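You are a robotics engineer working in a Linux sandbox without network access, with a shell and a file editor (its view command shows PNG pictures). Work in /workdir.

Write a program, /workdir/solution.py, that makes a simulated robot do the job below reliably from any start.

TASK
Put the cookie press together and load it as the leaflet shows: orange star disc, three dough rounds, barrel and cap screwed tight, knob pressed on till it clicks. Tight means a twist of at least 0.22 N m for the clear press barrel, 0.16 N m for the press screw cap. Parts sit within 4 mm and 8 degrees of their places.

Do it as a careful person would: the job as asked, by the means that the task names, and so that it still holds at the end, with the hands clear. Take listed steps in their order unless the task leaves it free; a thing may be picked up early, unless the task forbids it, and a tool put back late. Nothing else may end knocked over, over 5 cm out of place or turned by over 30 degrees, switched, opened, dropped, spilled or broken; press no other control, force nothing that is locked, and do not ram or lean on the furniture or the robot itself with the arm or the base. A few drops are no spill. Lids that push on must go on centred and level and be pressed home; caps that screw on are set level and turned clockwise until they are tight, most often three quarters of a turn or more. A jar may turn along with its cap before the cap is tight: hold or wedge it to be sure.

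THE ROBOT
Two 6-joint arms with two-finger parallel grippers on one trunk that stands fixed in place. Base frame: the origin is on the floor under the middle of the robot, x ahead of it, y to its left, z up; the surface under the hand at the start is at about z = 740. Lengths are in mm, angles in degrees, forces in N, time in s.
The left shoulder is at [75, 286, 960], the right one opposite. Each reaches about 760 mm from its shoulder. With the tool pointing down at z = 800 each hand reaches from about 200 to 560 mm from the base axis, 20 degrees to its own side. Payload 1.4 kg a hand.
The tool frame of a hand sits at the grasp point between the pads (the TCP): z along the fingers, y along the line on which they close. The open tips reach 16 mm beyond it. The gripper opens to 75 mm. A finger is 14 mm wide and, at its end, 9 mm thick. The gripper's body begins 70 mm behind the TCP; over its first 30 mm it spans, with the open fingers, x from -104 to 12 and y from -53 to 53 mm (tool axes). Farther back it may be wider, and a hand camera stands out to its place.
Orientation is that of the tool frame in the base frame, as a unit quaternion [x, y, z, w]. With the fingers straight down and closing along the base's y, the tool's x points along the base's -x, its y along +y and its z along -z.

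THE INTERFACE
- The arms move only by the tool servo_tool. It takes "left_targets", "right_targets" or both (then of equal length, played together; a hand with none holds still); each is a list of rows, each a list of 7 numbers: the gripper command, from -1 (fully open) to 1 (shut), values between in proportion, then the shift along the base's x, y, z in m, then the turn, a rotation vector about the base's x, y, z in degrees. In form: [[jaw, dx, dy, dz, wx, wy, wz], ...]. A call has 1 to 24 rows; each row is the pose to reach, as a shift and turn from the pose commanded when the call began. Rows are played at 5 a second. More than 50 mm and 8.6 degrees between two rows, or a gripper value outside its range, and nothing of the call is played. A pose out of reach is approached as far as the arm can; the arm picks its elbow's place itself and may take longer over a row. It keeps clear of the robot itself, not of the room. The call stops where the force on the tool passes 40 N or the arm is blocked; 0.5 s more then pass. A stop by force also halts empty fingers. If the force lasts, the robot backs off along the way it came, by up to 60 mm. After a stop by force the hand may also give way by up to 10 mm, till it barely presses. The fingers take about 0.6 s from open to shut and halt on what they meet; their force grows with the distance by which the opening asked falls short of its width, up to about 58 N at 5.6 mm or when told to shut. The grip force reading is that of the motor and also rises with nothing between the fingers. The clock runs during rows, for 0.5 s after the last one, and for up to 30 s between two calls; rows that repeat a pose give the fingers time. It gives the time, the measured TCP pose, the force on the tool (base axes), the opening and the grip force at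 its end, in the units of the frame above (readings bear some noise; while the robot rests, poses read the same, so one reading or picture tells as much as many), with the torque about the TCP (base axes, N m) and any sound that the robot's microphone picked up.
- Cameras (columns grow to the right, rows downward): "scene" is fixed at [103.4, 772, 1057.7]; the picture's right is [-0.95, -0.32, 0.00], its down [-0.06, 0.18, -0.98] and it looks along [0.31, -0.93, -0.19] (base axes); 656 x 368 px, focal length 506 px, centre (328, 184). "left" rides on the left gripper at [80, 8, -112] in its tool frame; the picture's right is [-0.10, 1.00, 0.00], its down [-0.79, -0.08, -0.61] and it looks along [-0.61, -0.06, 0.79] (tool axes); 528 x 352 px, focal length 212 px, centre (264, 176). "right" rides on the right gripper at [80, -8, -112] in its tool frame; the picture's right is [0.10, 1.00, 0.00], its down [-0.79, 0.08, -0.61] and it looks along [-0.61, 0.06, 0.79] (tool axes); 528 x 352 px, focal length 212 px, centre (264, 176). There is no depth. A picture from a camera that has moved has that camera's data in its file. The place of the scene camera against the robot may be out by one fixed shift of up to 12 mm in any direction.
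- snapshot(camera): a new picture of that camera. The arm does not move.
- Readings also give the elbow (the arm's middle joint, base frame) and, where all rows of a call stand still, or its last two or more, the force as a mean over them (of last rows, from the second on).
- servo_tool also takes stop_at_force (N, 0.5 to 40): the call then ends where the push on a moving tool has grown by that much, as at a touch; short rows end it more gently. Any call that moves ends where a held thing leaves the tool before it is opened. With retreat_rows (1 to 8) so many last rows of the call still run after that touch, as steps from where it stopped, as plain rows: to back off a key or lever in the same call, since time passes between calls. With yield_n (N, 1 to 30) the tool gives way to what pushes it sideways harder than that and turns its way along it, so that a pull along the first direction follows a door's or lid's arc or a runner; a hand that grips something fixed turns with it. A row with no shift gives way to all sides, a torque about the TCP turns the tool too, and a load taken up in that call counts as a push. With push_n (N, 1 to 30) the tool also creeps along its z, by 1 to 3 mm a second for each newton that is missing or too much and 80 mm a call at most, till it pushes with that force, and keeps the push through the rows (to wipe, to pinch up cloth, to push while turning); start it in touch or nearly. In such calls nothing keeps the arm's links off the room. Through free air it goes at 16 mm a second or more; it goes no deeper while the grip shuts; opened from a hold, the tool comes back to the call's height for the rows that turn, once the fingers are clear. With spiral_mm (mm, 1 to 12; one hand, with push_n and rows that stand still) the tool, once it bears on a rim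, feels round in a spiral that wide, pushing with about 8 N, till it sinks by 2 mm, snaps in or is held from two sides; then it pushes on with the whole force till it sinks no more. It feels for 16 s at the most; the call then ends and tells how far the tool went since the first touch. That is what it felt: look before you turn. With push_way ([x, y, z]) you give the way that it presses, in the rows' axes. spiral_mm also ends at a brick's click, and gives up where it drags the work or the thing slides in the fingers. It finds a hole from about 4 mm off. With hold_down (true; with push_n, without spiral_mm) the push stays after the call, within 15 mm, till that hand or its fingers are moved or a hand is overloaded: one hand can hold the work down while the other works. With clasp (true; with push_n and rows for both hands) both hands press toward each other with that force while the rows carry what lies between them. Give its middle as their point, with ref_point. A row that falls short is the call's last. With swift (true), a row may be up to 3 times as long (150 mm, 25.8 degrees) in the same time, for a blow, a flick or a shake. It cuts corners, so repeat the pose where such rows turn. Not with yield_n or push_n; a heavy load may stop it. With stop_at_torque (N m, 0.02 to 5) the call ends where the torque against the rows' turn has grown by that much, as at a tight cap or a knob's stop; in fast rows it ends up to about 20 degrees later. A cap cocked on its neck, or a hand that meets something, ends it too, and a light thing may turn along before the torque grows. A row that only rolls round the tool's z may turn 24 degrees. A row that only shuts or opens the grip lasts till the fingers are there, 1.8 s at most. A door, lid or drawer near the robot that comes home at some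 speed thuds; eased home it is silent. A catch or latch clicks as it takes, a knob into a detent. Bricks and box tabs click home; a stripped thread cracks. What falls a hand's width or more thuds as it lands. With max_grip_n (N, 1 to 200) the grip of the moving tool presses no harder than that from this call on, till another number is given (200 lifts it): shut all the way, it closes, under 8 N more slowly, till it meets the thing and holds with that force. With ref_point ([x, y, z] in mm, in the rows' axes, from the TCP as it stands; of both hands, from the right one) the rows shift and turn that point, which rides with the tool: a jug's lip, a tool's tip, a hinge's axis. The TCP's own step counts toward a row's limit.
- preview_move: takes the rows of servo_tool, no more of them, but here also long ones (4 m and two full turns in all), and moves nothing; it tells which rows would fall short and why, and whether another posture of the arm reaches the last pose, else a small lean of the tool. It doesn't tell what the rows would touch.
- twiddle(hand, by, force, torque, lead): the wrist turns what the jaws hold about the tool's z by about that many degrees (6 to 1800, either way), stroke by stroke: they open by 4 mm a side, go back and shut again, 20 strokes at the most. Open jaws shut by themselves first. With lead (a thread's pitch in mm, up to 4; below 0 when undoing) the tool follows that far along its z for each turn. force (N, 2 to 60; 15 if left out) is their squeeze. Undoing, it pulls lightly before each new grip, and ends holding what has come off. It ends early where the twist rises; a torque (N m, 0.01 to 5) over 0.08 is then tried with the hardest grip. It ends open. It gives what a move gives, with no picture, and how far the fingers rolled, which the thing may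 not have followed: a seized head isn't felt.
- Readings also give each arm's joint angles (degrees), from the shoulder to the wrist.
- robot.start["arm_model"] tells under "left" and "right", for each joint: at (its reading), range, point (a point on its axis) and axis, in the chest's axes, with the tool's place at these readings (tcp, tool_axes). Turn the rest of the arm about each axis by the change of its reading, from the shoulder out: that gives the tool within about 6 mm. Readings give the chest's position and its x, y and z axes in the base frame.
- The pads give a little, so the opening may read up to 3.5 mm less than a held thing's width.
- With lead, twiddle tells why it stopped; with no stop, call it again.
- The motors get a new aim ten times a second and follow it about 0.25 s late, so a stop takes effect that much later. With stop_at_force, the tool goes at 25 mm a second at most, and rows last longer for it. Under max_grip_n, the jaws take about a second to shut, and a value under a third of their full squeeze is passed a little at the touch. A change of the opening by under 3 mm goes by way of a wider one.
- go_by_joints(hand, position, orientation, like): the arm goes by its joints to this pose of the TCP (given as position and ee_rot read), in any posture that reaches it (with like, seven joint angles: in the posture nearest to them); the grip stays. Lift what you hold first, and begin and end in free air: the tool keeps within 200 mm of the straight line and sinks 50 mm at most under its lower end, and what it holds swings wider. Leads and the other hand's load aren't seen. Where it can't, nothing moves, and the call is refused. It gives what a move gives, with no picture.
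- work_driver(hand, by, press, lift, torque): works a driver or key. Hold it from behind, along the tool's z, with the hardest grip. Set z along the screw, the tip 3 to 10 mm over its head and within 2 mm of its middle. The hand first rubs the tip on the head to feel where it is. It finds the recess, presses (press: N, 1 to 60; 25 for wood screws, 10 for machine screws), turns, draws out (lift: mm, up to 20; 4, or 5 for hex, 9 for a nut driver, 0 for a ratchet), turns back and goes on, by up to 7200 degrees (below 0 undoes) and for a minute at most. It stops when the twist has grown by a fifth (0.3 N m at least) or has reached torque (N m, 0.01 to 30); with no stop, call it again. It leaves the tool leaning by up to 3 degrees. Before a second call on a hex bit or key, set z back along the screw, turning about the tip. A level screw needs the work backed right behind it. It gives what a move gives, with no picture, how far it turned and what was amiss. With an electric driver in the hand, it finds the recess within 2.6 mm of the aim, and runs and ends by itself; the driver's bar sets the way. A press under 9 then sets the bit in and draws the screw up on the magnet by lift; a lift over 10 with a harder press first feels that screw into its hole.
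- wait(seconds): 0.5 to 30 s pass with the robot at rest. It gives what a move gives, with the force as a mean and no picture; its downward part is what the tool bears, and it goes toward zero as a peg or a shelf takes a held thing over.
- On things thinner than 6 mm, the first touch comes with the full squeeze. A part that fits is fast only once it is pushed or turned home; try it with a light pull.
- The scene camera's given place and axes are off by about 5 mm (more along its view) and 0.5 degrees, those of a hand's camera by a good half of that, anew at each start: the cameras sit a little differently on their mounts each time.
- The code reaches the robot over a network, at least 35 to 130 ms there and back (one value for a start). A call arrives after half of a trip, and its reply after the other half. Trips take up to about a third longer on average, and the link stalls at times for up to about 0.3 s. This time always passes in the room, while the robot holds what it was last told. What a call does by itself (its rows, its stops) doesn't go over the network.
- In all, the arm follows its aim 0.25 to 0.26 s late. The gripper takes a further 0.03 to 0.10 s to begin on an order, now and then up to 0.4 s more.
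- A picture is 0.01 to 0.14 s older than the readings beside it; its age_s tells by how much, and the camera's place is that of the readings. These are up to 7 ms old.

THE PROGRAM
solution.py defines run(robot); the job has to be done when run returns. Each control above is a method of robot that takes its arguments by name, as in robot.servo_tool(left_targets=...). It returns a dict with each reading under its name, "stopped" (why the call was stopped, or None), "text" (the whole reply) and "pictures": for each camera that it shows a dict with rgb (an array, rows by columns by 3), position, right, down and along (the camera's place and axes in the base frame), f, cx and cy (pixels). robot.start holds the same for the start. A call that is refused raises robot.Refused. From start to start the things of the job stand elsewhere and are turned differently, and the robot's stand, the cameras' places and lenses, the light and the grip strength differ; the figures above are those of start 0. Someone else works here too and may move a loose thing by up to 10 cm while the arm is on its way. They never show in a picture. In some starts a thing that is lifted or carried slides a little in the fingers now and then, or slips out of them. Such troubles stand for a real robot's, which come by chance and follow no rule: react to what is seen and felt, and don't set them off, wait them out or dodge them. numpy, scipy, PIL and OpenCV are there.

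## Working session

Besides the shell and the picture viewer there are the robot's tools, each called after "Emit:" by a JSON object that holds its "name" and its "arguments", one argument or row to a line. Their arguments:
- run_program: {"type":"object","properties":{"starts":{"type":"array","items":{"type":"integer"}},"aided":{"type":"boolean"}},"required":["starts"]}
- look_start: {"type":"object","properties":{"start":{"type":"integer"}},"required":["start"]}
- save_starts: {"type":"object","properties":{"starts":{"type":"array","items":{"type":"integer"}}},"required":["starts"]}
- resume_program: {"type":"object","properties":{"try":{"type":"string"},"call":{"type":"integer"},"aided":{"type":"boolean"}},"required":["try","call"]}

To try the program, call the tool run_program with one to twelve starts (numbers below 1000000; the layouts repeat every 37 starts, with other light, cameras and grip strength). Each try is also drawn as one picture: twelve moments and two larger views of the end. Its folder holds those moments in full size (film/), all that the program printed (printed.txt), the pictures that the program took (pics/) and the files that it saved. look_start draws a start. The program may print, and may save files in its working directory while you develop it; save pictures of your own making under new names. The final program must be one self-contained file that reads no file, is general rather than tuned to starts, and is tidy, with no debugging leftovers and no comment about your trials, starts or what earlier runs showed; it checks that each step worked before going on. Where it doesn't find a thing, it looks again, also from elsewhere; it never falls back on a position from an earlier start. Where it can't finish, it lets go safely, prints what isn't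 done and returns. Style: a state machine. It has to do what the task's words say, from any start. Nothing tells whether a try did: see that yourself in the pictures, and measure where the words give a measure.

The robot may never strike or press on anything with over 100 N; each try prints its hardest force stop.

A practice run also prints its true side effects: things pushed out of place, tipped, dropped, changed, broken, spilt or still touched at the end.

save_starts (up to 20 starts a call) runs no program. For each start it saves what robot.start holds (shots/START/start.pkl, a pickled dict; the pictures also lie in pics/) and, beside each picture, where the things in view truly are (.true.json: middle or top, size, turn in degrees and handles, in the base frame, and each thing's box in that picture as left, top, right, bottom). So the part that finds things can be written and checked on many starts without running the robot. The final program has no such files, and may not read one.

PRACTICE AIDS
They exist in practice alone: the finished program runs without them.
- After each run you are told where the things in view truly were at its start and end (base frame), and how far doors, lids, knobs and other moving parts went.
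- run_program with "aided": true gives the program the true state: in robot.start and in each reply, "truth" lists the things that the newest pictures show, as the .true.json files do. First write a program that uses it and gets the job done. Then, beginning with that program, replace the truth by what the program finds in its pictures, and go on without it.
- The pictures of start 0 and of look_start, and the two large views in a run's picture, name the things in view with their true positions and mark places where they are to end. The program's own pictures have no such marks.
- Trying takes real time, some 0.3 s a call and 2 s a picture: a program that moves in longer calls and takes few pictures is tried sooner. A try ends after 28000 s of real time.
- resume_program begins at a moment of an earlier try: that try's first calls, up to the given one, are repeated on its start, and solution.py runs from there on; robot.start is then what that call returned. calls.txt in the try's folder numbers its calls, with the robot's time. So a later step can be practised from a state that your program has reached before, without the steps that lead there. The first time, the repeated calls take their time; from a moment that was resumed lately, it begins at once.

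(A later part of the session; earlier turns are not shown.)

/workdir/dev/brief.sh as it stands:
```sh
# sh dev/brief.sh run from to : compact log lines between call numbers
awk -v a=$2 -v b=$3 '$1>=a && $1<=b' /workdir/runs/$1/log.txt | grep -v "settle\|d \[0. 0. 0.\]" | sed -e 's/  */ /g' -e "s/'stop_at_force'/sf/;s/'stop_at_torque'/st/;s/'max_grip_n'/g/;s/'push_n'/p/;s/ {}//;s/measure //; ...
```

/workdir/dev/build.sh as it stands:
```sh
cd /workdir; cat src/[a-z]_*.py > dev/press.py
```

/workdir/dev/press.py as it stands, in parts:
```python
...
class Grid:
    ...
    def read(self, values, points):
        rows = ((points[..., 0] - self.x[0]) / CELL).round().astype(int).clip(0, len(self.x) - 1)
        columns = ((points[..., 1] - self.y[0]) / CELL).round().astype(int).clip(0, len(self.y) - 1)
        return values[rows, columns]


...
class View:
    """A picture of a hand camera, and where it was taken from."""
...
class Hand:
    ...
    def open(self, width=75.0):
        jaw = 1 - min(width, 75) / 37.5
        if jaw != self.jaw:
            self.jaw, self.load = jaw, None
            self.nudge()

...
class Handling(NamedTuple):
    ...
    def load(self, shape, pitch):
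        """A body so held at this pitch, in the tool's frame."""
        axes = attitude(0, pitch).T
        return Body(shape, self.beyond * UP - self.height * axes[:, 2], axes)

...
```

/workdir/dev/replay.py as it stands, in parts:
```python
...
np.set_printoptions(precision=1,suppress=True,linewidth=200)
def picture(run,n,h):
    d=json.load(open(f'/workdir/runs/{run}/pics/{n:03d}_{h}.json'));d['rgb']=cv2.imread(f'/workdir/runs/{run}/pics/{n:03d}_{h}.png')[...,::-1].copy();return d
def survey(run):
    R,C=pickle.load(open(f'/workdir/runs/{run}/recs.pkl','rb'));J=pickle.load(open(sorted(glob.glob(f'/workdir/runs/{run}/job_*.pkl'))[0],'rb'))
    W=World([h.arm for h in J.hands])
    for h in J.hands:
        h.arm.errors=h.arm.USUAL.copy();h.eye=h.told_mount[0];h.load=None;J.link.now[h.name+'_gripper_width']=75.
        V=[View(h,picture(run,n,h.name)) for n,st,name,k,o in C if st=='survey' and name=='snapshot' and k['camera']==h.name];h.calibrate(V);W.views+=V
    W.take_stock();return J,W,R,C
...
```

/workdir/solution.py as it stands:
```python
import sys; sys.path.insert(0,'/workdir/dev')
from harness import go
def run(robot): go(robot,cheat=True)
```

View /workdir/start0/pics/000_scene.png

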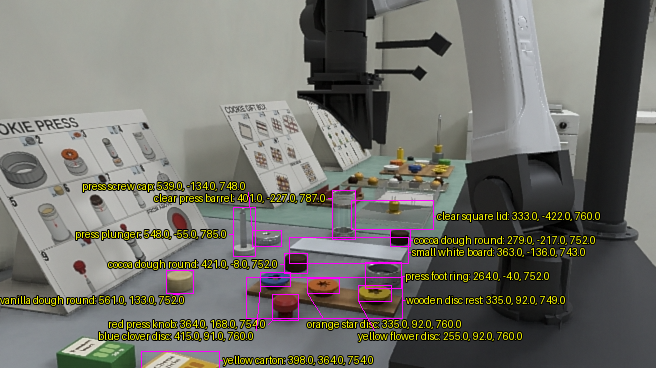

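```bash
cd /workdir; sh dev/brief.sh 021_start0 0 400 165 | head -150; ls runs/021_start0/pics | head -8; ls runs/021_start0
```

```text
0 t0 SURVEY orange disc
30 t43 PLACE_RING orange disc
32 t62 ring True q0.49 [262.1 -3.5 740.1] moved [-0.7 1.1 0. ] T0 true [264, -4, 752] y-59 T0 z740 
37 t69 . r {g: 40} tcp [261.5 -2.9 762.6] yaw55 F [-0.2 0.7 1.1] Tz 0.0 w 56.6 
49 t81 ring True q0.47 [333.6 -56.4 740. ] moved [ 0.2 -1.1 0. ] T0 true [335, -55, 752] y-72 T0 z740 
49 t81 FETCH orange disc
52 t86 orange disc True q0.62 [331.8 92.3 758.2] moved [-1.1 1.2 0. ] T0 true [335, 92, 760] y-90 T0 z758 
56 t92 . r {g: 25} tcp [330. 92.4 772.9] yaw-5 F [ 0.2 -0.8 0.1] Tz 0.03 w 46.2 
60 t94 LINE_UP orange disc
62 t98 ring True q0.40 [333.4 -55.9 740. ] moved [-0.2 0.5 0. ] T0 true [335, -55, 752] y-72 T0 z740 est off [ 1.1 0.4 68.8] true off [ 2. 0. 69.]
68 t105 INSERT orange disc
70 t107 . r {sf: 8} foot [333.6 -55.4 767.1] yaw42 F [-1.1 -0.3 1.1] Tz 0.02 w 46.2 
71 t108 . r tcp [332.6 -57. 781.8] yaw42 F [-0.7 -0.3 -0.2] Tz 0.0 w 58.3 
72 t110 . r tcp [331.9 -58.4 828. ] yaw42 F [0.6 0.1 0. ] Tz -0.02 w 58.3 
72 t110 INSPECT orange disc
73 t110 press True q0.50 [333.8 -55.9 740. ] moved [0.4 0. 0. ] T0 true [335, -55, 752] y-72 T0 z740 
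73 t110 ADVANCE orange disc
73 t110 FETCH barrel
76 t113 barrel True q0.53 [ 401.1 -226.8 739.9] moved [-0.2 -0.4 0. ] T0 true [401, -227, 787] y-16 T0 z740 
80 t118 . r {g: 200} tcp [ 400.6 -225.1 826.7] yaw12 F [2.7 0.3 0.8] Tz 0.02 w 46.6 
84 t121 LINE_UP barrel
86 t125 press True q0.44 [333.6 -55. 740. ] moved [-0.2 0.9 0. ] T0 true [335, -55, 752] y-72 T0 z740 est off [ 1.1 1.6 112.3] true off [ 1. 1. 112.]
90 t131 INSERT barrel
92 t134 . r {sf: 8} foot [333.7 -56. 758.5] yaw42 F [-1.2 0.4 0.7] Tz 0.0 w 46.6 
93 t136 . r {p: 6} foot [333.6 -55.7 757.2] yaw42 F [0.7 1.9 5.1] Tz -0.01 w 46.6 
94 t137 . r foot [333.6 -55.7 757.6] yaw42 F [1. 1.4 3.1] Tz 0.02 w 46.6 
95 t138 . r tcp [331.9 -56.8 839.8] yaw42 F [ 0.1 -0.3 0.6] Tz -0.02 w 58.9 
96 t140 . r tcp [332.7 -57.4 884.9] yaw42 F [-0.5 -0.4 -1.2] Tz -0.02 w 58.9 
96 t140 INSPECT barrel
97 t140 press True q0.44 [333.4 -56.7 740. ] moved [-0.2 -1.7 0. ] T0 true [334, -55, 752] y-72 T0 z740 
97 t140 RUN_DOWN barrel
100 t145 press True q0.47 [333.6 -55.6 740. ] moved [0.2 1. 0. ] T0 true [334, -55, 752] y-72 T0 z740 
104 t150 . r {g: 200} tcp [335. -54.9 843.1] yaw142 F [-0.6 0.4 -0.6] Tz -0.03 w 46.9 
105 t153 . r {p: 8} tcp [331.7 -60.6 842.5] yaw43 F [ 0.4 0.9 11.1] Tz 0.06 w 46.9 
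106 t156 . r {p: 8} tcp [331. -55.5 841.5] yaw-58 F [ 0.3 -1.6 10.2] Tz 0.05 w 46.9 
113 t169 press True q0.44 [336.1 -59. 740. ] moved [ 2.6 -3.4 0. ] T0 true [336, -58, 752] y-82 T0 z740 
117 t173 . r {g: 200} tcp [335.9 -59.1 844.6] yaw142 F [ 1.4 -0.1 1.5] Tz -0.03 w 46.5 
118 t177 . r {p: 8} tcp [334.4 -64. 843.7] yaw43 F [ 1.9 -0.1 9. ] Tz 0.06 w 46.5 
119 t180 . r {p: 8} tcp [334.2 -61.9 843.2] yaw-58 F [ 0. -1.4 9.1] Tz 0.06 w 46.5 
122 t183 TIGHTEN barrel
123 t185 . r tcp [332.2 -62.6 875.9] yaw-58 F [-0.1 -0.8 -0.3] Tz -0.01 w 71.9 
124 t190 . r tcp [313.5 -94.9 922.1] yaw84 F [-1.7 -2.6 0. ] Tz 0.01 w 71.9 
125 t192 . r tcp [337.6 -57.7 895.9] yaw142 F [ 0. -0.5 1.5] Tz -0.01 w 71.9 
126 t192 press True q0.48 [338. -63.5 740. ] moved [ 1.8 -4.4 0. ] T0 true [338, -63, 752] y-95 T0 z740 
127 t194 . r tcp [336.5 -61.9 872.2] yaw141 F [-0.7 -0.4 0.1] Tz -0.03 w 71.9 
128 t196 . r {sf: 10} tcp [337.7 -63.7 845.6] yaw141 F [-0.3 0.5 0.9] Tz -0.02 w 71.9 
129 t197 . r tcp [338.5 -63.4 843.4] yaw141 F [-0.2 -0.2 0.9] Tz -0.05 w 71.9 
131 t199 . r {g: 200} tcp [339.1 -63.4 842.8] yaw141 F [0.9 0.9 1.1] Tz 0.0 w 46.6 
133 t200 . r foot [334.9 -68.5 745.1] yaw141 F [-1. -0.2 -2.5] Tz -0.01 w 46.6 
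134 t202 . r foot [338.9 -65.1 792.3] yaw141 F [ 2.5 3.4 -1.6] Tz -0.01 w 46.6 
136 t205 . r foot [ 360.4 -158.4 859.7] yaw125 F [1.3 0.8 0.2] Tz 0.02 w 46.6 
138 t212 . l tcp [311.8 -81.9 911.8] yaw-57 F [-0.1 0.6 1.2] Tz -0.02 w 75.2 
139 t213 . l tcp [311.1 -82.1 877.8] yaw-57 F [-1. 1.2 3.1] Tz -0.02 w 75.2 
140 t214 . l tcp [ 332.4 -117.8 877.6] yaw-57 F [-0.4 1. 0.7] Tz -0.02 w 75.2 
142 t217 . l {sf: 10} tcp [ 358. -154.6 873. ] yaw-57 F [-0.2 0.7 0.7] Tz 0.02 w 75.2 
143 t219 . l {g: 200} tcp [ 358.1 -155.7 872.8] yaw-57 F [-0.7 -0.1 -0.4] Tz 0.0 w 56.5 
144 t225 . r {st: 0.15} foot [ 360. -158. 859.6] yaw60 F [ 0.3 -0.3 -0.3] Tz 0.07 w 46.5 
145 t230 . r {st: 0.15} foot [ 359.9 -158.1 859. ] yaw-6 F [-0.7 0.1 -2. ] Tz 0.07 w 46.5 
146 t233 . r {st: 0.15} foot [ 357.9 -158.1 858.6] yaw-42 F [-0.9 0.3 -1.7] Tz -0.08 w 46.5 stop 14 (right hand): the torque grew by the amount asked; the commanded 
147 t234 . r foot [ 357.6 -158.7 858.6] yaw-42 F [ 0.5 0. -0.7] Tz 0.2 w 46.5 
148 t235 . r foot [ 355.8 -160.2 858.4] yaw-44 F [-1.9 -1. -2.3] Tz 0.26 w 46.5 
149 t236 . r foot [ 355.7 -160.3 858.4] yaw-46 F [ 0.9 -0.3 0.2] Tz 0.37 w 46.5 
150 t237 . r foot [ 354.7 -160.6 858.4] yaw-48 F [ 0.3 -0.8 -0.5] Tz 0.48 w 46.5 
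151 t238 . r foot [ 353.5 -161.2 858.3] yaw-50 F [ 0.7 -0.8 -0.1] Tz 0.58 w 46.5 
152 t239 . l tcp [ 354.1 -157.9 873.3] yaw-58 F [-0.1 0.4 0. ] Tz -0.06 w 74.7 
153 t241 . l tcp [312.7 -81.7 878.6] yaw-56 F [ 0.6 -0.8 -0.5] Tz -0.01 w 74.7 
154 t246 . l tcp [257. 386.5 984.8] yaw21 F [-3.4 -1.8 -2.5] Tz -0.03 w 74.7 
155 t247 . l tcp [ 230.6 390.4 1000. ] yaw25 F [ 0. -0.6 -0.1] Tz 0.0 w 74.7 
156 t251 . r foot [335.9 -59.7 773.8] yaw40 F [-1.2 -0.9 -1. ] Tz -0.02 w 46.5 
158 t254 . r foot [338.2 -55.8 749.5] yaw41 F [ 0.8 -0.2 -0.7] Tz -0.02 w 46.5 
159 t256 . r {sf: 8} foot [335. -59.5 738.5] yaw41 F [1.2 0.4 0.6] Tz 0.01 w 46.5 
160 t257 . r foot [334.8 -59.9 738.7] yaw41 F [ 1.5 0. -1.2] Tz -0.04 w 46.5 
161 t258 . r tcp [335.9 -60.1 841.2] yaw41 F [ 0.5 1.7 -0.2] Tz -0.03 w 66.3 
162 t260 . r tcp [335.1 -60.7 889.3] yaw41 F [ 0.2 0.9 -1.6] Tz -0.01 w 66.3 
163 t260 press True q0.45 [335. -60.1 740. ] moved [ 0.2 -0.3 0. ] T0 true [337, -60, 752] y-23 T0 z740 
163 t260 ADVANCE barrel
163 t260 FETCH cocoa round
166 t263 cocoa round True q0.71 [420. -5.4 733.2] moved [ 0.9 2.2 -6.2] T1 true [421, -8, 752] y149 T0 z740 
170 t270 . r {g: 15} tcp [419.7 -5.3 759.5] yaw69 F [1.1 0.9 0.3] Tz 0.04 w 38.5 
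174 t272 LINE_UP cocoa round
176 t275 press True q0.47 [338.7 -58.5 740. ] moved [3.7 1.6 0. ] T0 true [337, -60, 752] y-23 T0 z740 est off [ 0.8 3.2 156.9] true off [ -2. 1. 163.]
182 t283 INSERT cocoa round
184 t286 . r {sf: 8} foot [337.8 -59. 837.7] yaw41 F [ 1. 1. -0.4] Tz 0.01 w 38.5 
185 t287 . r tcp [337.4 -59.6 864.2] yaw41 F [ 0.5 0.1 -0.1] Tz 0.03 w 50.2 
186 t288 . r tcp [337.7 -60.2 910.9] yaw41 F [ 0. 0.4 -0.9] Tz -0.04 w 50.2 
186 t288 INSPECT cocoa round
187 t288 press True q0.40 [335.2 -61. 740. ] moved [-3.5 -2.5 0. ] T0 true [337, -60, 752] y-23 T0 z740 
187 t288 ADVANCE cocoa round
187 t288 FETCH vanilla round
191 t298 vanilla round True q0.67 [558.4 132.4 734.7] moved [-0. -0.6 -3.9] T2 true [561, 133, 752] y-63 T0 z740 
195 t305 . l {g: 15} tcp [558.1 134.3 758.8] yaw-124 F [ 2. -1.3 -0.8] Tz 0.02 w 38.4 
199 t308 LINE_UP vanilla round
201 t312 load [-3.1 -0.8 24.6] d [-1.6 -0.9 0.6] pitch -0.6 d1.1 w 38.4 true [337, -63, 905] y-38 T2 z892
201 t312 press True q0.45 [336.2 -63. 740. ] moved [ 1. -2. 0.] T0 true [337, -60, 752] y-23 T0 z740 est off [ 0.5 -5. 161. ] true off [ 0. -3. 165.]
208 t321 INSERT vanilla round
210 t323 . l {sf: 8} foot [336.5 -63.9 843.7] yaw-98 F [ 0. -1.4 -1.7] Tz 0.09 w 38.4 stop 7 (left hand): the force on the tool changed by as much as was asked; the 
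211 t325 . l tcp [337. -61.6 867.9] yaw-98 F [-1. 0.1 0.3] Tz 0.0 w 50.4 
212 t327 . l tcp [337.1 -62.4 919.3] yaw-98 F [-4.4 7.2 -2. ] Tz -0.01 w 50.4 
212 t327 INSPECT vanilla round
213 t327 press True q0.44 [335.1 -60.7 740. ] moved [-1.1 2.2 0. ] T0 true [337, -59, 752] y-23 T0 z740 
213 t327 ADVANCE vanilla round
213 t327 FETCH cocoa round
218 t336 cocoa round True q0.71 [ 280.2 -215.6 734.6] moved [ 1.6 1.5 -6.1] T1 true [279, -217, 752] y153 T0 z740 
223 t344 . r {g: 15} tcp [ 278.3 -216. 761.4] yaw21 F [-0.4 -0.1 1.1] Tz -0.02 w 38.4 
227 t347 LINE_UP cocoa round
229 t350 press True q0.41 [338.4 -56.2 740. ] moved [3.3 4.5 0. ] T0 true [337, -59, 752] y-23 T0 z740 est off [ 1. -2.7 155.6] true off [ -2. -6. 162.]
229 t350 LINE_UP cocoa round
231 t352 press True q0.43 [337. -56.3 740. ] moved [-1.4 -0. 0. ] T0 true [337, -59, 752] y-23 T0 z740 est off [ 4.3 1.9 154.4] true off [ 2. -1. 160.]
234 t355 INSERT cocoa round
236 t358 . r {sf: 8} foot [337.2 -55.1 839.2] yaw42 F [ 0.1 -0.6 -0.1] Tz -0.06 w 38.4 
237 t359 . r tcp [335.6 -57.5 864.1] yaw41 F [ 0.7 -0.1 0.6] Tz 0.04 w 50.3 
238 t361 . r tcp [335.6 -57.8 911.3] yaw41 F [-0.1 -0.9 0. ] Tz 0.01 w 50.3 
238 t361 INSPECT cocoa round
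239 t361 press True q0.47 [335.1 -59.8 740. ] moved [-1.9 -3.5 0. ] T0 true [337, -59, 752] y-23 T0 z740 
239 t361 ADVANCE cocoa round
239 t361 FETCH plunger
242 t365 plunger True q0.54 [547. -55.1 740.1] moved [ 0.6 -1.3 0. ] T0 true [548, -55, 785] y136 T0 z740 
248 t374 . r {g: 40} tcp [545.4 -56.1 814. ] yaw27 F [-0.6 -1.1 -0.5] Tz 0.02 w 10.7 
252 t376 LINE_UP plunger
254 t380 press True q0.47 [336.5 -57.4 740. ] moved [1.4 2.5 0. ] T0 true [337, -59, 752] y-23 T0 z740 est off [ 1.9 -2.5 193.4] true off [ 1. -4. 193.]
261 t389 INSERT plunger
262 t389 load [23.6 -0. 66.3] d [ 0.7 -0.3 -4. ] pitch 21.2 d1.3 w 10.6 true [337, -59, 898] y150 T0 z853
263 t393 . r {sf: 8} foot [335.4 -59.2 839.9] yaw41 F [ 0.3 -0.6 0.7] Tz 0.01 w 10.6 
264 t394 . r {sf: 10} foot [335.1 -58.9 833.5] yaw41 F [ 0.1 -0.3 -0.7] Tz -0.01 w 10.6 
265 t395 . r tcp [336. -58.5 902.6] yaw41 F [0.3 0.3 0.2] Tz 0.01 w 22.6 
266 t397 . r tcp [329. -64.2 949.6] yaw41 F [ 0.6 0.3 -0.6] Tz -0.01 w 22.6 
266 t397 INSPECT plunger
267 t397 press True q0.48 [335.7 -58.9 740. ] moved [-0.8 -1.5 0. ] T0 true [337, -59, 752] y-23 T0 z740 
267 t397 ADVANCE plunger
267 t397 FETCH cap
270 t401 cap True q0.54 [ 537. -134.5 740. ] moved [-0.3 -1.4 0. ] T0 true [539, -134, 748] y-99 T0 z740 
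275 t408 . r {g: 40} tcp [ 536.8 -135.5 761.6] yaw19 F [ 3.4 1.8 -0.2] Tz -0.05 w 57.0 
279 t411 LINE_UP cap
281 t414 press True q0.43 [336.2 -58.6 740. ] moved [0.5 0.3 0. ] T0 true [337, -59, 752] y-23 T0 z740 est off [ -0.5 -1.6 217. ] true off [ -1. -2. 216.]
288 t424 INSERT cap
290 t427 . r {sf: 8} foot [335.4 -58.6 905.5] yaw41 F [0.3 0.9 0.8] Tz 0.0 w 57.0 
291 t430 . r {sf: 10} foot [336.7 -59. 847.6] yaw41 F [0.7 0.1 0. ] Tz 0.0 w 57.0 
292 t432 . r {p: 6} foot [336.3 -59.8 841.6] yaw41 F [-0.1 0.8 3.7] Tz 0.01 w 57.0 
293 t432 . r foot [336.6 -60. 841.9] yaw41 F [1.5 2.2 2.4] Tz -0.03 w 57.0 
294 t434 . r tcp [337.2 -58.6 863. ] yaw41 F [-0.7 -1.5 1. ] Tz -0.02 w 69.4 
295 t435 . r tcp [335.3 -61.4 904.1] yaw41 F [ 0.4 0.9 -0.3] Tz -0.01 w 69.4 
295 t435 INSPECT cap
296 t435 press True q0.44 [336. -59.9 740. ] moved [-0.2 -1.3 0. ] T0 true [337, -59, 752] y-23 T0 z740 
296 t435 RUN_DOWN cap
299 t440 press True q0.37 [336.5 -59.4 740. ] moved [0.5 0.5 0. ] T0 true [337, -59, 752] y-23 T0 z740 
303 t445 . r {g: 200} tcp [335.7 -59.3 861.6] yaw141 F [0.9 0.4 2. ] Tz 0.01 w 56.2 
304 t448 . r {p: 8} tcp [337.6 -62.2 859.5] yaw42 F [-0.2 -1.1 8.6] Tz 0.06 w 56.2 
305 t452 . r {p: 8} tcp [335.3 -63. 858.7] yaw-58 F [ 2.5 -1.1 9.7] Tz 0.08 w 55.6 
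311 t463 press True q0.41 [337.9 -63. 740. ] moved [ 1.4 -3.6 0. ] T0 true [338, -63, 752] y-32 T0 z740 
317 t471 . r {g: 200} tcp [338.1 -63.5 861.7] yaw141 F [-1.1 -0.6 0.3] Tz 0.0 w 57.2 
000_left.json
000_left.png
000_right.json
000_right.png
000_scene.json
000_scene.png
003_left.json
003_left.png
calls.txt
film
film.png
job_122.pkl
job_163.pkl
job_187.pkl
job_213.pkl
job_239.pkl
job_267.pkl
job_296.pkl
job_322.pkl
job_367.pkl
job_49.pkl
job_73.pkl
job_97.pkl
log.txt
pics
printed.txt
recs.pkl
solution.py
```

```bash
cd /workdir; python3 - <<'E'
import re
s=open('dev/replay.py').read()
s=s.replace('''def picture(run,n,h):
    d=json.load(open(f'/workdir/runs/{run}/pics/{n:03d}_{h}.json'));d['rgb']=cv2.imread(f'/workdir/runs/{run}/pics/{n:03d}_{h}.png')[...,::-1].copy();return d''','''def picture(f):
    d=json.load(open(f[:-4]+'.json'));d['rgb']=cv2.imread(f)[...,::-1].copy();return d''')
s=s.replace('''V=[View(h,picture(run,n,h.name)) for n,st,name,k,o in C if st=='survey' and name=='snapshot' and k['camera']==h.name]''','''F=sorted(f for f in glob.glob(f'/workdir/runs/{run}/pics/*_{h.name}.png') if '/000_' not in f);V=[View(h,picture(f)) for f,_ in zip(F,[1 for n,st,name,k,o in C if st=='survey' and name=='snapshot' and k['camera']==h.name])]''')
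open('dev/replay.py','w').write(s)
E
sh dev/build.sh; cd dev; time python3 replay.py 021_start0 021_start1 019_start1
```

```text
021_start0 fr4 -1.7>-0.4 | lr3 -1.0>-0.1 | fr5 -0.6>0.1 | lr4 -0.7>0.1 | fr4 -1.2>-0.4[dough -0.8] | lr3 -0.7>0.0 | fl2 -6.2>-5.2[dough -1.6] | ll2 0.1>0.5 | fr3 -0.6>0.1[dough 0.8] | lr4 -0.7>0.1 | lr4 -0.8>-0.0 | fr3 -1.3>-0.6 | lr4 -0.5>0.2 | fr1 -1.3>-0.6 | lr2 -0.6>0.1 | fl3 -3.0>-2.3
021_start1 fr3 -3.3>-2.8 | lr3 -4.0>-2.6 | fr2 -2.3>-0.9 | lr3 -3.7>-2.0 | fr0 -3.3>-1.6[dough -0.6] | fr2 -3.2>-1.2[dough -0.6] | fr0 -2.9>-1.0[dough -0.6] | fr4 -3.3>-1.2[dough -0.6] | fr3 -3.0>-1.1[dough -0.6] | lr3 -3.7>-1.4 | fr1 -3.9>-1.5[dough -1.1] | lr2 -3.7>-1.5 | fr3 -4.1>-1.4[dough -1.7] | lr3 -3.5>-1.3 | fl3 -3.8>-3.0 | ll1 -5.2>-4.1
019_start1 fr3 -2.0>-1.9 | lr3 -2.8>-1.6 | lr3 -2.8>-1.2
real	1m0.556s
user	1m5.785s
sys	0m2.227s
```

```bash
cd /workdir; grep -n "push_n\|stop_at_torque" runs/0{04,05,06,07,08,09,10,11,12,13,14,15,16,17}_start0/solution.py | cut -c1-220; for r in 010 011 012 013 014 015 016 017; do echo == $r; head -c 900 runs/${r}_start0/printed.txt; done
```

```text
runs/007_start0/solution.py:21:        r=R.rel(hold=2,push_n=10,spiral_mm=4);R.tell('spiral');tr(R.rb.snapshot(camera='right'),'barrel','ring','orange')
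runs/008_start0/solution.py:9:        r=R.rel(hold=2,push_n=8);R.tell('push');S()
runs/008_start0/solution.py:10:        r=R.rel(hold=5,push_n=8);R.tell('push');S()
runs/008_start0/solution.py:12:            r=R.rel(w=[0,0,-30],turn=6,push_n=8);R.tell('turn');S()
runs/009_start0/solution.py:12:            R.rel(hold=2,push_n=10)
runs/009_start0/solution.py:14:                r=R.rel(w=[0,0,-45],turn=8,push_n=10,stop_at_torque=0.3);R.tell('turn');S()
runs/015_start0/solution.py:12:            R.rel(push_n=8,hold=1)
runs/015_start0/solution.py:15:                R.rel(np.r_[c-p[:2],0],vr(tool(107-40*j-40)@A.T),push_n=8,stop_at_torque=.2);show('turn')
runs/016_start0/solution.py:13:                R.rel(push_n=f,hold=2,hold_down=True);show('push')
runs/016_start0/solution.py:15:                R.rel([0,0,0],[0,0,-4],push_n=30,hold=1,hold_down=True);show('turn')
runs/017_start0/solution.py:17:            A.rel(push_n=f,hold=3);A.tell('push %d'%f);tr(rb.last,'knob','plunger')
== 010
    presbar [250, -35, 800] y38 t0 z753-848 | footrin [250, -35, 752] y76 t0 z740-764
3 t152.2 grip r p[250.8 -34.9 843.6] z[0.1 0.2] yaw70.1 F[ 0.9 -0.4  0.1] T[-0.01  0.01 -0.02] w46.5 g58.7  
7 t156.8 lifted r p[370.5 -99.2 924.6] z[-0.1  0.1] yaw67.9 F[-0.5  0.1 -1. ] T[-0.03  0.01  0.01] w46.5 g57.6  
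    presbar [369, -96, 882] y37 t0 z835-930 | footrin [369, -96, 834] y74 t0 z822-846
12 t163.0 pre l p[326.2 -41.4 844.5] z[ 34.6 -44.5] yaw-52.2 F[0.2 0.2 0.6] T[0.01 0.01 0.02] w74.5 g0.1  
17 t167.2 at ring l p[366.2 -92.3 834.5] z[ 34.6 -44.6] yaw-52.1 F[-0.2 -0.6 -0.8] T[-0.02 -0.04 -0.01] w74.5 g0.1  
19 t169.3 grip l p[367.  -91.6 834.4] z[ 34.8 -44.4] yaw-51.9 F[ 0.3 -0.3  1.3] T[ 0.01 -0.09  0.07] w57.0 g21.4  
19 t169.3  r p[370.2 -99.7 924.7] z[-0.2 -0. ] yaw67.8 F[ 0.1 -0.1 -0.4] T[-0.01  0.03 -0.01] w46.5 g58.1  
    presbar [369, -97, 882] y36 t0 z835-930 | footrin [369,== 011
1 t174.0  r p[ 369.5 -100.6  923.9] z[-0.1 -0.3] yaw66.0 F[ 2.9  1.9 -0.1] T[-0.03  0.03  0.02] w46.4 g58.3  
    presbar [368, -98, 881] y35 t0 z833-928 | footrin [368, -98, 832] y74 t0 z820-845
8 t184.0 down r p[300.7 -41.  843.9] z[0.  0.1] yaw44.7 F[-0.9 -0.4 -1. ] T[-0.03  0.01  0.  ] w46.4 g58.1 stopped in row 4 (right hand): the force on the tool changed by as much as was asked; the commanded pose now lies on the row's line, as far along as the tool got {'stopped in row 4 (right hand)': "the force on the tool changed by as much as was asked; the commanded pose now lies on the row's line, as far along as the tool got"}
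    presbar [301, -39, 800] y14 t0 z753-848 | footrin [301, -39, 752] y52 t0 z740-764
20 t197.5 grip cocoa r p[ 279.7 -216.9  769.7] z[-0.   0.2] yaw20.4 F[0.4 1.1 0.6] T[0.02 0.   0.02] w38.4 g11.7  
30 t207.2 above r p[303.  -39.  881.4] z[-0.1  0.1] yaw47.3 F[-0.8== 012
9 t260.0 grip cocoa r p[420.5  -7.4 770.6] z[3.9 3.1] yaw38.8 F[0.2 0.4 0.3] T[0.02 0.02 0.01] w0.0 g0.1  
Traceback (most recent call last):
  File "solution.py", line 18, in run
    load(R,'cocoa',(421,-8),39,5,770,910,15,60,11);leave(R,'cocoa')
    ~~~~^^^^^^^^^^^^^^^^^^^^^^^^^^^^^^^^^^^^^^^^^^
  File "solution.py", line 13, in load
    d=b-o['centre'];d[2]=foot-o['foot_top_z'][0];A.go(A.true()[0]+d,T,fine=3)
                                                 ~~~~^^^^^^^^^^^^^^^^^^^^^^^^
  File "/workdir/dev/xarm.py", line 12, in go
    q=s.K.solve(np.array(p,float),R);assert s.K.slack(q)>0,(p,q)
                                            ^^^^^^^^^^^^^^
AssertionError: (ar== 013
    dougrou [421, -8, 752] y149 t0 z740-764 | dougrou [302, -39, 765] y180 t0 z753-777
    dougrou [489, -36, 752] y151 t0 z740-764 | dougrou [302, -39, 765] y180 t0 z753-777
    dougrou [491, -37, 752] y151 t0 z740-764 | dougrou [302, -39, 765] y180 t0 z753-777
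14 t262.5 grip cocoa r p[504.4 -35.1 779.5] z[15.3  8.7] yaw30.8 F[ 0.6 -0.2  5.7] T[-0.03 -0.07  0.  ] w0.0 g44.4  
Traceback (most recent call last):
  File "solution.py", line 21, in run
    load(R,'cocoa',(421,-8),31,15,770,910,15,60,11);leave(R,'cocoa')
    ~~~~^^^^^^^^^^^^^^^^^^^^^^^^^^^^^^^^^^^^^^^^^^^
  File "solution.py", line 16, in load
    d=b-o['centre'];d[2]=foot-o['foot_top_z'][0];A.go(A.true()[0]+d,T,== 014
14 t261.2 grip cocoa r p[490.1 -37.7 769.3] z[ 0.  -0.3] yaw99.9 F[-0.6 -0.4  0.5] T[ 0.    0.   -0.02] w38.4 g13.3  
27 t273.2 above r p[302.5 -39.7 879.1] z[-0.   0.2] yaw47.6 F[-0.1 -0.2 -0.1] T[ 0.01 -0.02 -0.02] w38.4 g13.1  
    dougrou [302, -38, 862] y99 t1 z850-874 | dougrou [302, -39, 765] y180 t0 z753-777 | presbar [301, -39, 800] y13 t0 z753-848
29 t274.7 in r p[302.5 -38.6 870. ] z[-0.1  0.3] yaw47.7 F[-3.4 -3.1  0. ] T[-0.01  0.    0.01] w38.4 g13.2  
    dougrou [302, -38, 853] y99 t1 z841-865 | dougrou [302, -39, 765] y180 t0 z753-777 | presbar [301, -39, 800] y13 t0 z753-848
31 t275.9 open r p[302.6 -39.2 868.6] == 015
7 t352.7 grip r p[301.1 -39.1 856. ] z[ 0.1 -0.3] yaw107.2 F[ 0.3  0.8 -0.1] T[ 0.02  0.03 -0.01] w56.6 g58.2  
    screcap [301, -39, 849] y-71 t0 z841-858 | footrin [301, -39, 752] y53 t0 z740-764
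9 t355.4 turn r p[299.9 -41.4 855.8] z[1.2 0.9] yaw67.4 F[ 0.5 -0.2  7.5] T[-0.14  0.21  0.07] w56.6 g58.1  
    screcap [298, -42, 849] y-110 t2 z840-859 | footrin [301, -40, 753] y51 t2 z740-766
10 t357.2 turn r p[302.9 -40.5 854.6] z[1.4 1.2] yaw27.2 F[-2.3 -1.9  9.8] T[-0.19 -0.1   0.09] w56.6 g57.8  
    screcap [301, -40, 848] y-150 t0 z840-857 | footrin [301, -40, 752] y51 t0 z740-764
11 t359.0 turn r p[302.2 -42.5 854.6] z[1.4 1.1] yaw-13.3 F[-2.2 -3.3 10.1] T[-0.53 -0.09  0.13] w56.6 g57.4  
    screcap [301, -42, 849] y169 t1 z839-858 | footrin [301, -41, 752] y50 t1 z740-765
17 t368.7 grip r p[302.2 -39.6 858.7] z[-0.   0.5] yaw106.9 F[-1.7 -2.1  0.5] T[-0.02 -0.05 -0.02] w56.8 g58== 016
7 t450.6 grip r p[318.1 -50.5 857.8] z[-0.1  0. ] yaw70.1 F[-0.3 -0.4 -0.3] T[-0.01  0.04  0.01] w56.4 g57.5  
    screcap [317, -50, 845] y-72 t0 z836-854 | footrin [317, -51, 752] y-143 t0 z740-764
8 t451.7 push r p[318.1 -50.2 857.3] z[0.2 0.2] yaw70.1 F[0.4 1.4 5.8] T[ 0.    0.15 -0.01] w56.4 g57.8  {'right_still pressing with': 10}
    screcap [317, -51, 845] y-71 t0 z836-854 | footrin [317, -51, 752] y-143 t0 z740-764
9 t452.9 push r p[318.2 -50.3 856.5] z[0.3 0.4] yaw70.0 F[ 1.7  3.2 12.9] T[-0.04  0.35 -0.01] w56.4 g57.7  {'right_still pressing with': 20}
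    screcap [317, -51, 845] y-71 t1 z836-854 | footrin [317, -51, 752] y-143 t0 z740-764
10 t454.1 push r p[318.8 -49.9 855.1] z[0.8 0.8] yaw69.9 F[ 1.7  2.1 18.5] T[-0.07  0.41 -0.06] w56.6 g57.4  {'right_still pressing with': 30}
    screcap [317, -51, 845] y-71 t0 z836-853 | footrin [317, -50, 752] y-143 t0 z740-764
11 t455.2== 017
14 t491.5 grip l p[363.7 168.3 769.4] z[0.1 0.3] yaw36.9 F[0.4 0.2 0.4] T[-0.01  0.02  0.01] w34.1 g57.9  {'stops so far': '2, the hardest at 40 N'}
29 t505.6 above l p[320.7 -47.6 948.8] z[ 0.2 -0.2] yaw42.2 F[ 0.4  0.4 -1.3] T[ 0.02 -0.02  0.  ] w34.1 g57.9  {'stops so far': '2, the hardest at 40 N'}
    preskno [319, -47, 932] y159 t0 z918-946 | presplu [319, -48, 870] y-27 t0 z825-915
31 t507.2 push 4 l p[321.9 -48.1 940.1] z[ 0.4 -0.2] yaw42.2 F[ 4.2 -3.9  0.5] T[0.01 0.   0.03] w34.1 g57.7  {'stops so far': '2, the hardest at 40 N'}
    preskno [320, -48, 923] y159 t0 z909-937 | presplu [319, -48, 870] y-27 t0 z825-915
32 t508.6 push 8 l p[320.8 -48.  934.6] z[ 0.5 -0.6] yaw42.3 F[-0.6 -0.6  3. ] T[ 0.1   0.01 -0.01] w34.1 g57.4  {'heard': 'snap', 'stops so far': '2, the hardest at 40 N'}
    preskno [319, -48, 919] y159 t1 z905-933 | presplu [319, -48, 870] y-27 t1 z824-915
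33 t51
```

```bash
cd /workdir; sh dev/brief.sh 021_start0 318 400 165; echo; sh dev/brief.sh 021_start1 30 400 165 | grep -v "^[0-9]* t[0-9]* \. " | tail -50
```

```text
318 t474 . r {p: 8} tcp [338.1 -66.7 860.4] yaw41 F [2.7 0.9 8.9] Tz 0.09 w 57.2 
319 t478 . r {p: 8} tcp [336.5 -67.6 859.8] yaw-59 F [ 3.6 -0.3 9.6] Tz 0.05 w 57.2 
322 t481 TIGHTEN cap
323 t486 . r tcp [311.5 -96.9 964.9] yaw76 F [2.3 2.3 0.3] Tz -0.09 w 74.9 
324 t489 . r tcp [338.7 -63.6 912.6] yaw140 F [ 0.9 -0.4 0.1] Tz -0.01 w 74.9 
325 t489 press True q0.36 [339.9 -68.1 740. ] moved [ 2. -5.1 0. ] T0 true [340, -68, 752] y-46 T0 z740 
326 t490 . r tcp [339. -67.1 910.1] yaw140 F [-0.8 0.5 0. ] Tz -0.03 w 74.9 
327 t490 press True q0.35 [340.7 -69. 740. ] moved [ 0.8 -0.9 0. ] T0 true [340, -68, 752] y-46 T0 z740 
328 t492 . r tcp [341.5 -68.4 891.4] yaw140 F [-1. -0.1 0.7] Tz 0.0 w 74.9 
329 t494 . r {sf: 10} tcp [340.7 -69.2 861.6] yaw139 F [-0.3 0.9 0.1] Tz 0.03 w 74.9 
331 t496 . r {g: 200} tcp [341.2 -69.3 860. ] yaw140 F [-1.4 -1.4 -0.6] Tz 0.01 w 55.9 
333 t497 . r foot [333.1 -72.3 742.2] yaw140 F [-0.4 -0.4 -3. ] Tz 0.03 w 55.9 
334 t498 . r foot [338.3 -69.1 790.5] yaw139 F [-0.1 1.5 -3.5] Tz -0.03 w 55.9 
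336 t503 . r foot [ 362.5 -158.8 862.4] yaw125 F [-3.7 -1.2 -4.7] Tz 0.02 w 55.9 
338 t507 . l tcp [ 228.8 390.3 1000.1] yaw25 F [ 0.4 -0.3 -0.8] Tz -0.01 w 74.7 
339 t512 . l tcp [314.3 -84.8 911.3] yaw-57 F [ 0.2 -1.5 -2.1] Tz 0.02 w 74.7 
340 t513 . l tcp [312.6 -82.8 882.2] yaw-56 F [0.1 0.6 1.1] Tz -0.05 w 74.7 
341 t514 . l tcp [ 334.9 -116.5 878.5] yaw-57 F [-0.6 -0.2 0.5] Tz 0.03 w 74.7 
343 t517 . l {sf: 10} tcp [ 360.6 -156.1 874.6] yaw-57 F [0.2 0.7 0.3] Tz -0.04 w 74.7 
344 t519 . l {g: 200} tcp [ 360.2 -156.4 874.1] yaw-57 F [-0.5 0.7 1.3] Tz -0.01 w 56.6 
345 t524 . r {st: 0.15} foot [ 362.6 -159.4 862.2] yaw60 F [-1.6 -0.3 -3.4] Tz 0.04 w 55.9 
346 t529 . r {st: 0.15} foot [ 361.8 -158.4 861.8] yaw-6 F [ 0.3 1.4 -2.2] Tz 0.07 w 56.0 
347 t534 . r {st: 0.15} foot [ 359.1 -158.1 859.6] yaw-29 F [-1.2 1. -1.6] Tz -0.09 w 55.3 stop 9 (right hand): the torque grew by the amount asked; the commanded po
348 t535 . r foot [ 358.9 -158.7 859.5] yaw-29 F [-1.1 -0.1 -2.7] Tz 0.15 w 55.3 
349 t536 . r foot [ 357.4 -158.7 858.8] yaw-31 F [-3.3 -0.1 -4.1] Tz 0.14 w 55.3 
350 t537 . r foot [ 357.4 -159.2 857.7] yaw-34 F [ 0.2 0.4 -2. ] Tz 0.26 w 55.3 
351 t538 . r foot [ 356.8 -158.9 857.5] yaw-36 F [ 0.1 -0.1 -2.3] Tz 0.29 w 55.3 
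352 t538 . r foot [ 356.7 -158.7 857.3] yaw-39 F [ 3.2 2.1 -0.1] Tz 0.28 w 55.3 
353 t540 . r foot [ 356.1 -159.2 857.5] yaw-41 F [ 1.2 -0.1 -2.1] Tz 0.27 w 55.3 
354 t540 . r foot [ 353.9 -160. 857.4] yaw-43 F [ 0.5 -0.2 -2.2] Tz 0.44 w 55.4 
355 t541 . r foot [ 352.9 -160.2 857.4] yaw-44 F [ 1.2 0.3 -1.8] Tz 0.59 w 55.4 
356 t542 . l tcp [ 355.7 -157.7 870.5] yaw-58 F [0.4 0.4 0.2] Tz -0.03 w 75.0 
357 t544 . l tcp [315.3 -85. 882.8] yaw-56 F [-0.2 -0.6 -1.1] Tz 0.01 w 75.0 
358 t549 . l tcp [255.7 387.7 987.2] yaw21 F [ 2.2 -0.6 0.6] Tz 0.04 w 75.0 
359 t550 . l tcp [ 230.4 390.2 1000.5] yaw25 F [ 0.8 -0.5 -0.6] Tz -0.02 w 75.0 
360 t554 . r foot [338.1 -63.1 774.7] yaw39 F [-3.8 -3.4 -3.7] Tz 0.02 w 55.4 
362 t557 . r foot [338. -61.1 750.7] yaw40 F [-0.4 0.2 -2.4] Tz -0.01 w 55.4 
363 t559 . r {sf: 8} foot [336.3 -63.8 739.1] yaw41 F [-4. -3.9 -0.7] Tz -0.02 w 55.4 
364 t560 . r foot [337.3 -63.6 739.5] yaw41 F [ 1.6 1.1 -0.2] Tz -0.05 w 55.4 
365 t561 . r tcp [336.7 -64.1 859.3] yaw41 F [ 2. 0.9 -0.4] Tz 0.03 w 74.7 
366 t562 . r tcp [336. -65.5 909.5] yaw41 F [-1.7 -1.3 -1.8] Tz -0.05 w 74.7 
367 t562 press True q0.40 [337.3 -63.2 740. ] moved [0. 0.4 0. ] T0 true [339, -63, 752] y21 T0 z740 
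367 t562 ADVANCE cap
367 t562 FETCH knob
371 t571 knob True q0.46 [360.5 167.4 740. ] moved [-0.9 -0.1 0. ] T0 true [364, 168, 754] y154 T0 z740 
375 t576 . l {g: 200} tcp [360.3 168.3 770.4] yaw-54 F [ 0.9 -1.3 2.2] Tz 0.0 w 33.8 
379 t578 LINE_UP knob
379 t578 TROUBLE the knob can't be brought to the press
379 t578 END 7

78 t122 press True q0.37 [353.5 -56.1 740.1] moved [ 0.2 -0.5 0. ] T0 true [347, -60, 752] y25 T0 z740 
78 t122 RUN_DOWN barrel
81 t128 press True q0.38 [355.1 -56.1 740.1] moved [1.6 0. 0. ] T0 true [347, -60, 752] y25 T0 z740 
94 t153 press True q0.36 [352.9 -63.2 740.1] moved [-2.2 -7.1 0. ] T0 true [345, -67, 752] y13 T0 z740 
96 t154 press True q0.36 [353.5 -63.3 740.1] moved [ 0.6 -0.1 0. ] T0 true [345, -67, 752] y13 T0 z740 
105 t170 TIGHTEN barrel
109 t178 press True q0.40 [354. -69.4 740.1] moved [ 0.5 -6.1 0. ] T0 true [347, -74, 752] y-6 T0 z740 
111 t179 press True q0.40 [355.3 -70.5 740.1] moved [ 1.3 -1.2 0. ] T0 true [347, -74, 752] y-6 T0 z740 
119 t188 load [ -1.6 -0.4 103.3] d [-2.7 -0.6 0.1] pitch 2.2 d2.1 w 0.2 true [356, -72, 752] y-5 T0 z740
121 t192 load [ -1.8 -0.9 101.9] d [ 2.5 -0.6 -1.4] pitch -0.6 d-2.8 w 0.2 true [356, -72, 752] y-5 T0 z740
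156 t256 load [ -2.3 -3. 106.6] d [ 1.1 -2. 4.6] pitch -2.4 d-1.7 w 0.2 true [356, -72, 752] y-5 T0 z740
162 t265 press True q0.47 [350.9 -61.6 740. ] moved [-4.8 0.9 0. ] T0 true [345, -66, 752] y-20 T0 z740 
162 t265 ADVANCE barrel
162 t265 FETCH cocoa round
165 t269 cocoa round True q0.35 [450.1 -14. 732.4] moved [-6.6 -4. -6.8] T13 true [452, -15, 752] y-141 T0 z740 
167 t271 cocoa round True q0.69 [460.8 -6.8 732.4] moved [10.6 7.1 0. ] T1 true [452, -15, 752] y-141 T0 z740 
169 t276 TRACE cocoa round True [438.4 -12.2 742. ] true [452, -15, 752] y-141 T0 z740
171 t280 TRACE cocoa round True [457.6 -9.1 742. ] true [452, -15, 752] y-141 T0 z740
173 t284 cocoa round True q0.67 [461.5 -9.6 737. ] moved [ 3.9 -0.5 -5. ] T11 true [452, -15, 752] y-141 T0 z740 
181 t294 load [-4.9 0.8 30. ] d [-3.2 0.4 5.1] pitch -1.2 d10.3 w 38.4 true [453, -16, 805] y-141 T1 z793
181 t294 LINE_UP cocoa round
183 t298 press True q0.46 [353.9 -59.6 740. ] moved [3. 2. 0.] T0 true [345, -66, 752] y-20 T0 z740 est off [ 2.1 0.6 160.2] true off [ -1. -1. 167.]
190 t308 INSERT cocoa round
194 t313 INSPECT cocoa round
195 t313 press True q0.40 [351.8 -62.1 740. ] moved [-2.1 -2.5 0. ] T0 true [345, -66, 752] y-20 T0 z740 
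195 t313 ADVANCE cocoa round
195 t313 FETCH vanilla round
198 t317 vanilla round True q0.63 [274.9 10.1 734. ] moved [ 1.8 3.1 -5.3] T2 true [268, 4, 752] y9 T0 z740 
206 t326 LINE_UP vanilla round
208 t330 press True q0.38 [353.9 -61.5 740. ] moved [2.1 0.6 0. ] T0 true [345, -66, 752] y-20 T0 z740 est off [ 1. 1.6 160.2] true off [ -1. 1. 166.]
211 t333 INSERT vanilla round
215 t339 INSPECT vanilla round
216 t339 press True q0.42 [351.2 -62.3 740. ] moved [-2.7 -0.8 0. ] T0 true [345, -66, 752] y-20 T0 z740 
216 t339 ADVANCE vanilla round
216 t339 FETCH cocoa round
219 t343 cocoa round True q0.72 [ 287.4 -230.4 737.4] moved [ 2.2 3.5 -3. ] T12 true [277, -237, 755] y75 T12 z739 
227 t352 LINE_UP cocoa round
229 t356 press True q0.37 [354.1 -60.6 740. ] moved [2.9 1.7 0. ] T0 true [345, -66, 752] y-20 T0 z740 est off [ 2. 0.4 158. ] true off [ -1. -1. 164.]
232 t359 INSERT cocoa round
236 t365 INSPECT cocoa round
237 t365 press True q0.42 [351.2 -62.5 740. ] moved [-2.9 -1.9 0. ] T0 true [345, -66, 752] y-20 T0 z740 
237 t365 ADVANCE cocoa round
237 t365 FETCH plunger
241 t373 plunger True q0.39 [420.5 246.3 740. ] moved [-0.6 -1. 0. ] T0 true [419, 244, 785] y63 T0 z740 
249 t381 LINE_UP plunger
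251 t386 load [11.6 -0.3 73.5] d [-0.1 -0. 3.8] pitch 9.5 d-0.5 w 10.6 true [345, -68, 930] y22 T0 z885
251 t386 press True q0.40 [352. -63.7 740. ] moved [ 0.7 -1.2 0. ] T0 true [345, -66, 752] y-20 T0 z740 est off [ 0.7 -2. 188.5] true off [ 0. -2. 190.]
258 t396 INSERT plunger
262 t400 TROUBLE the left arm can't reach far enough
262 t400 END 5
```

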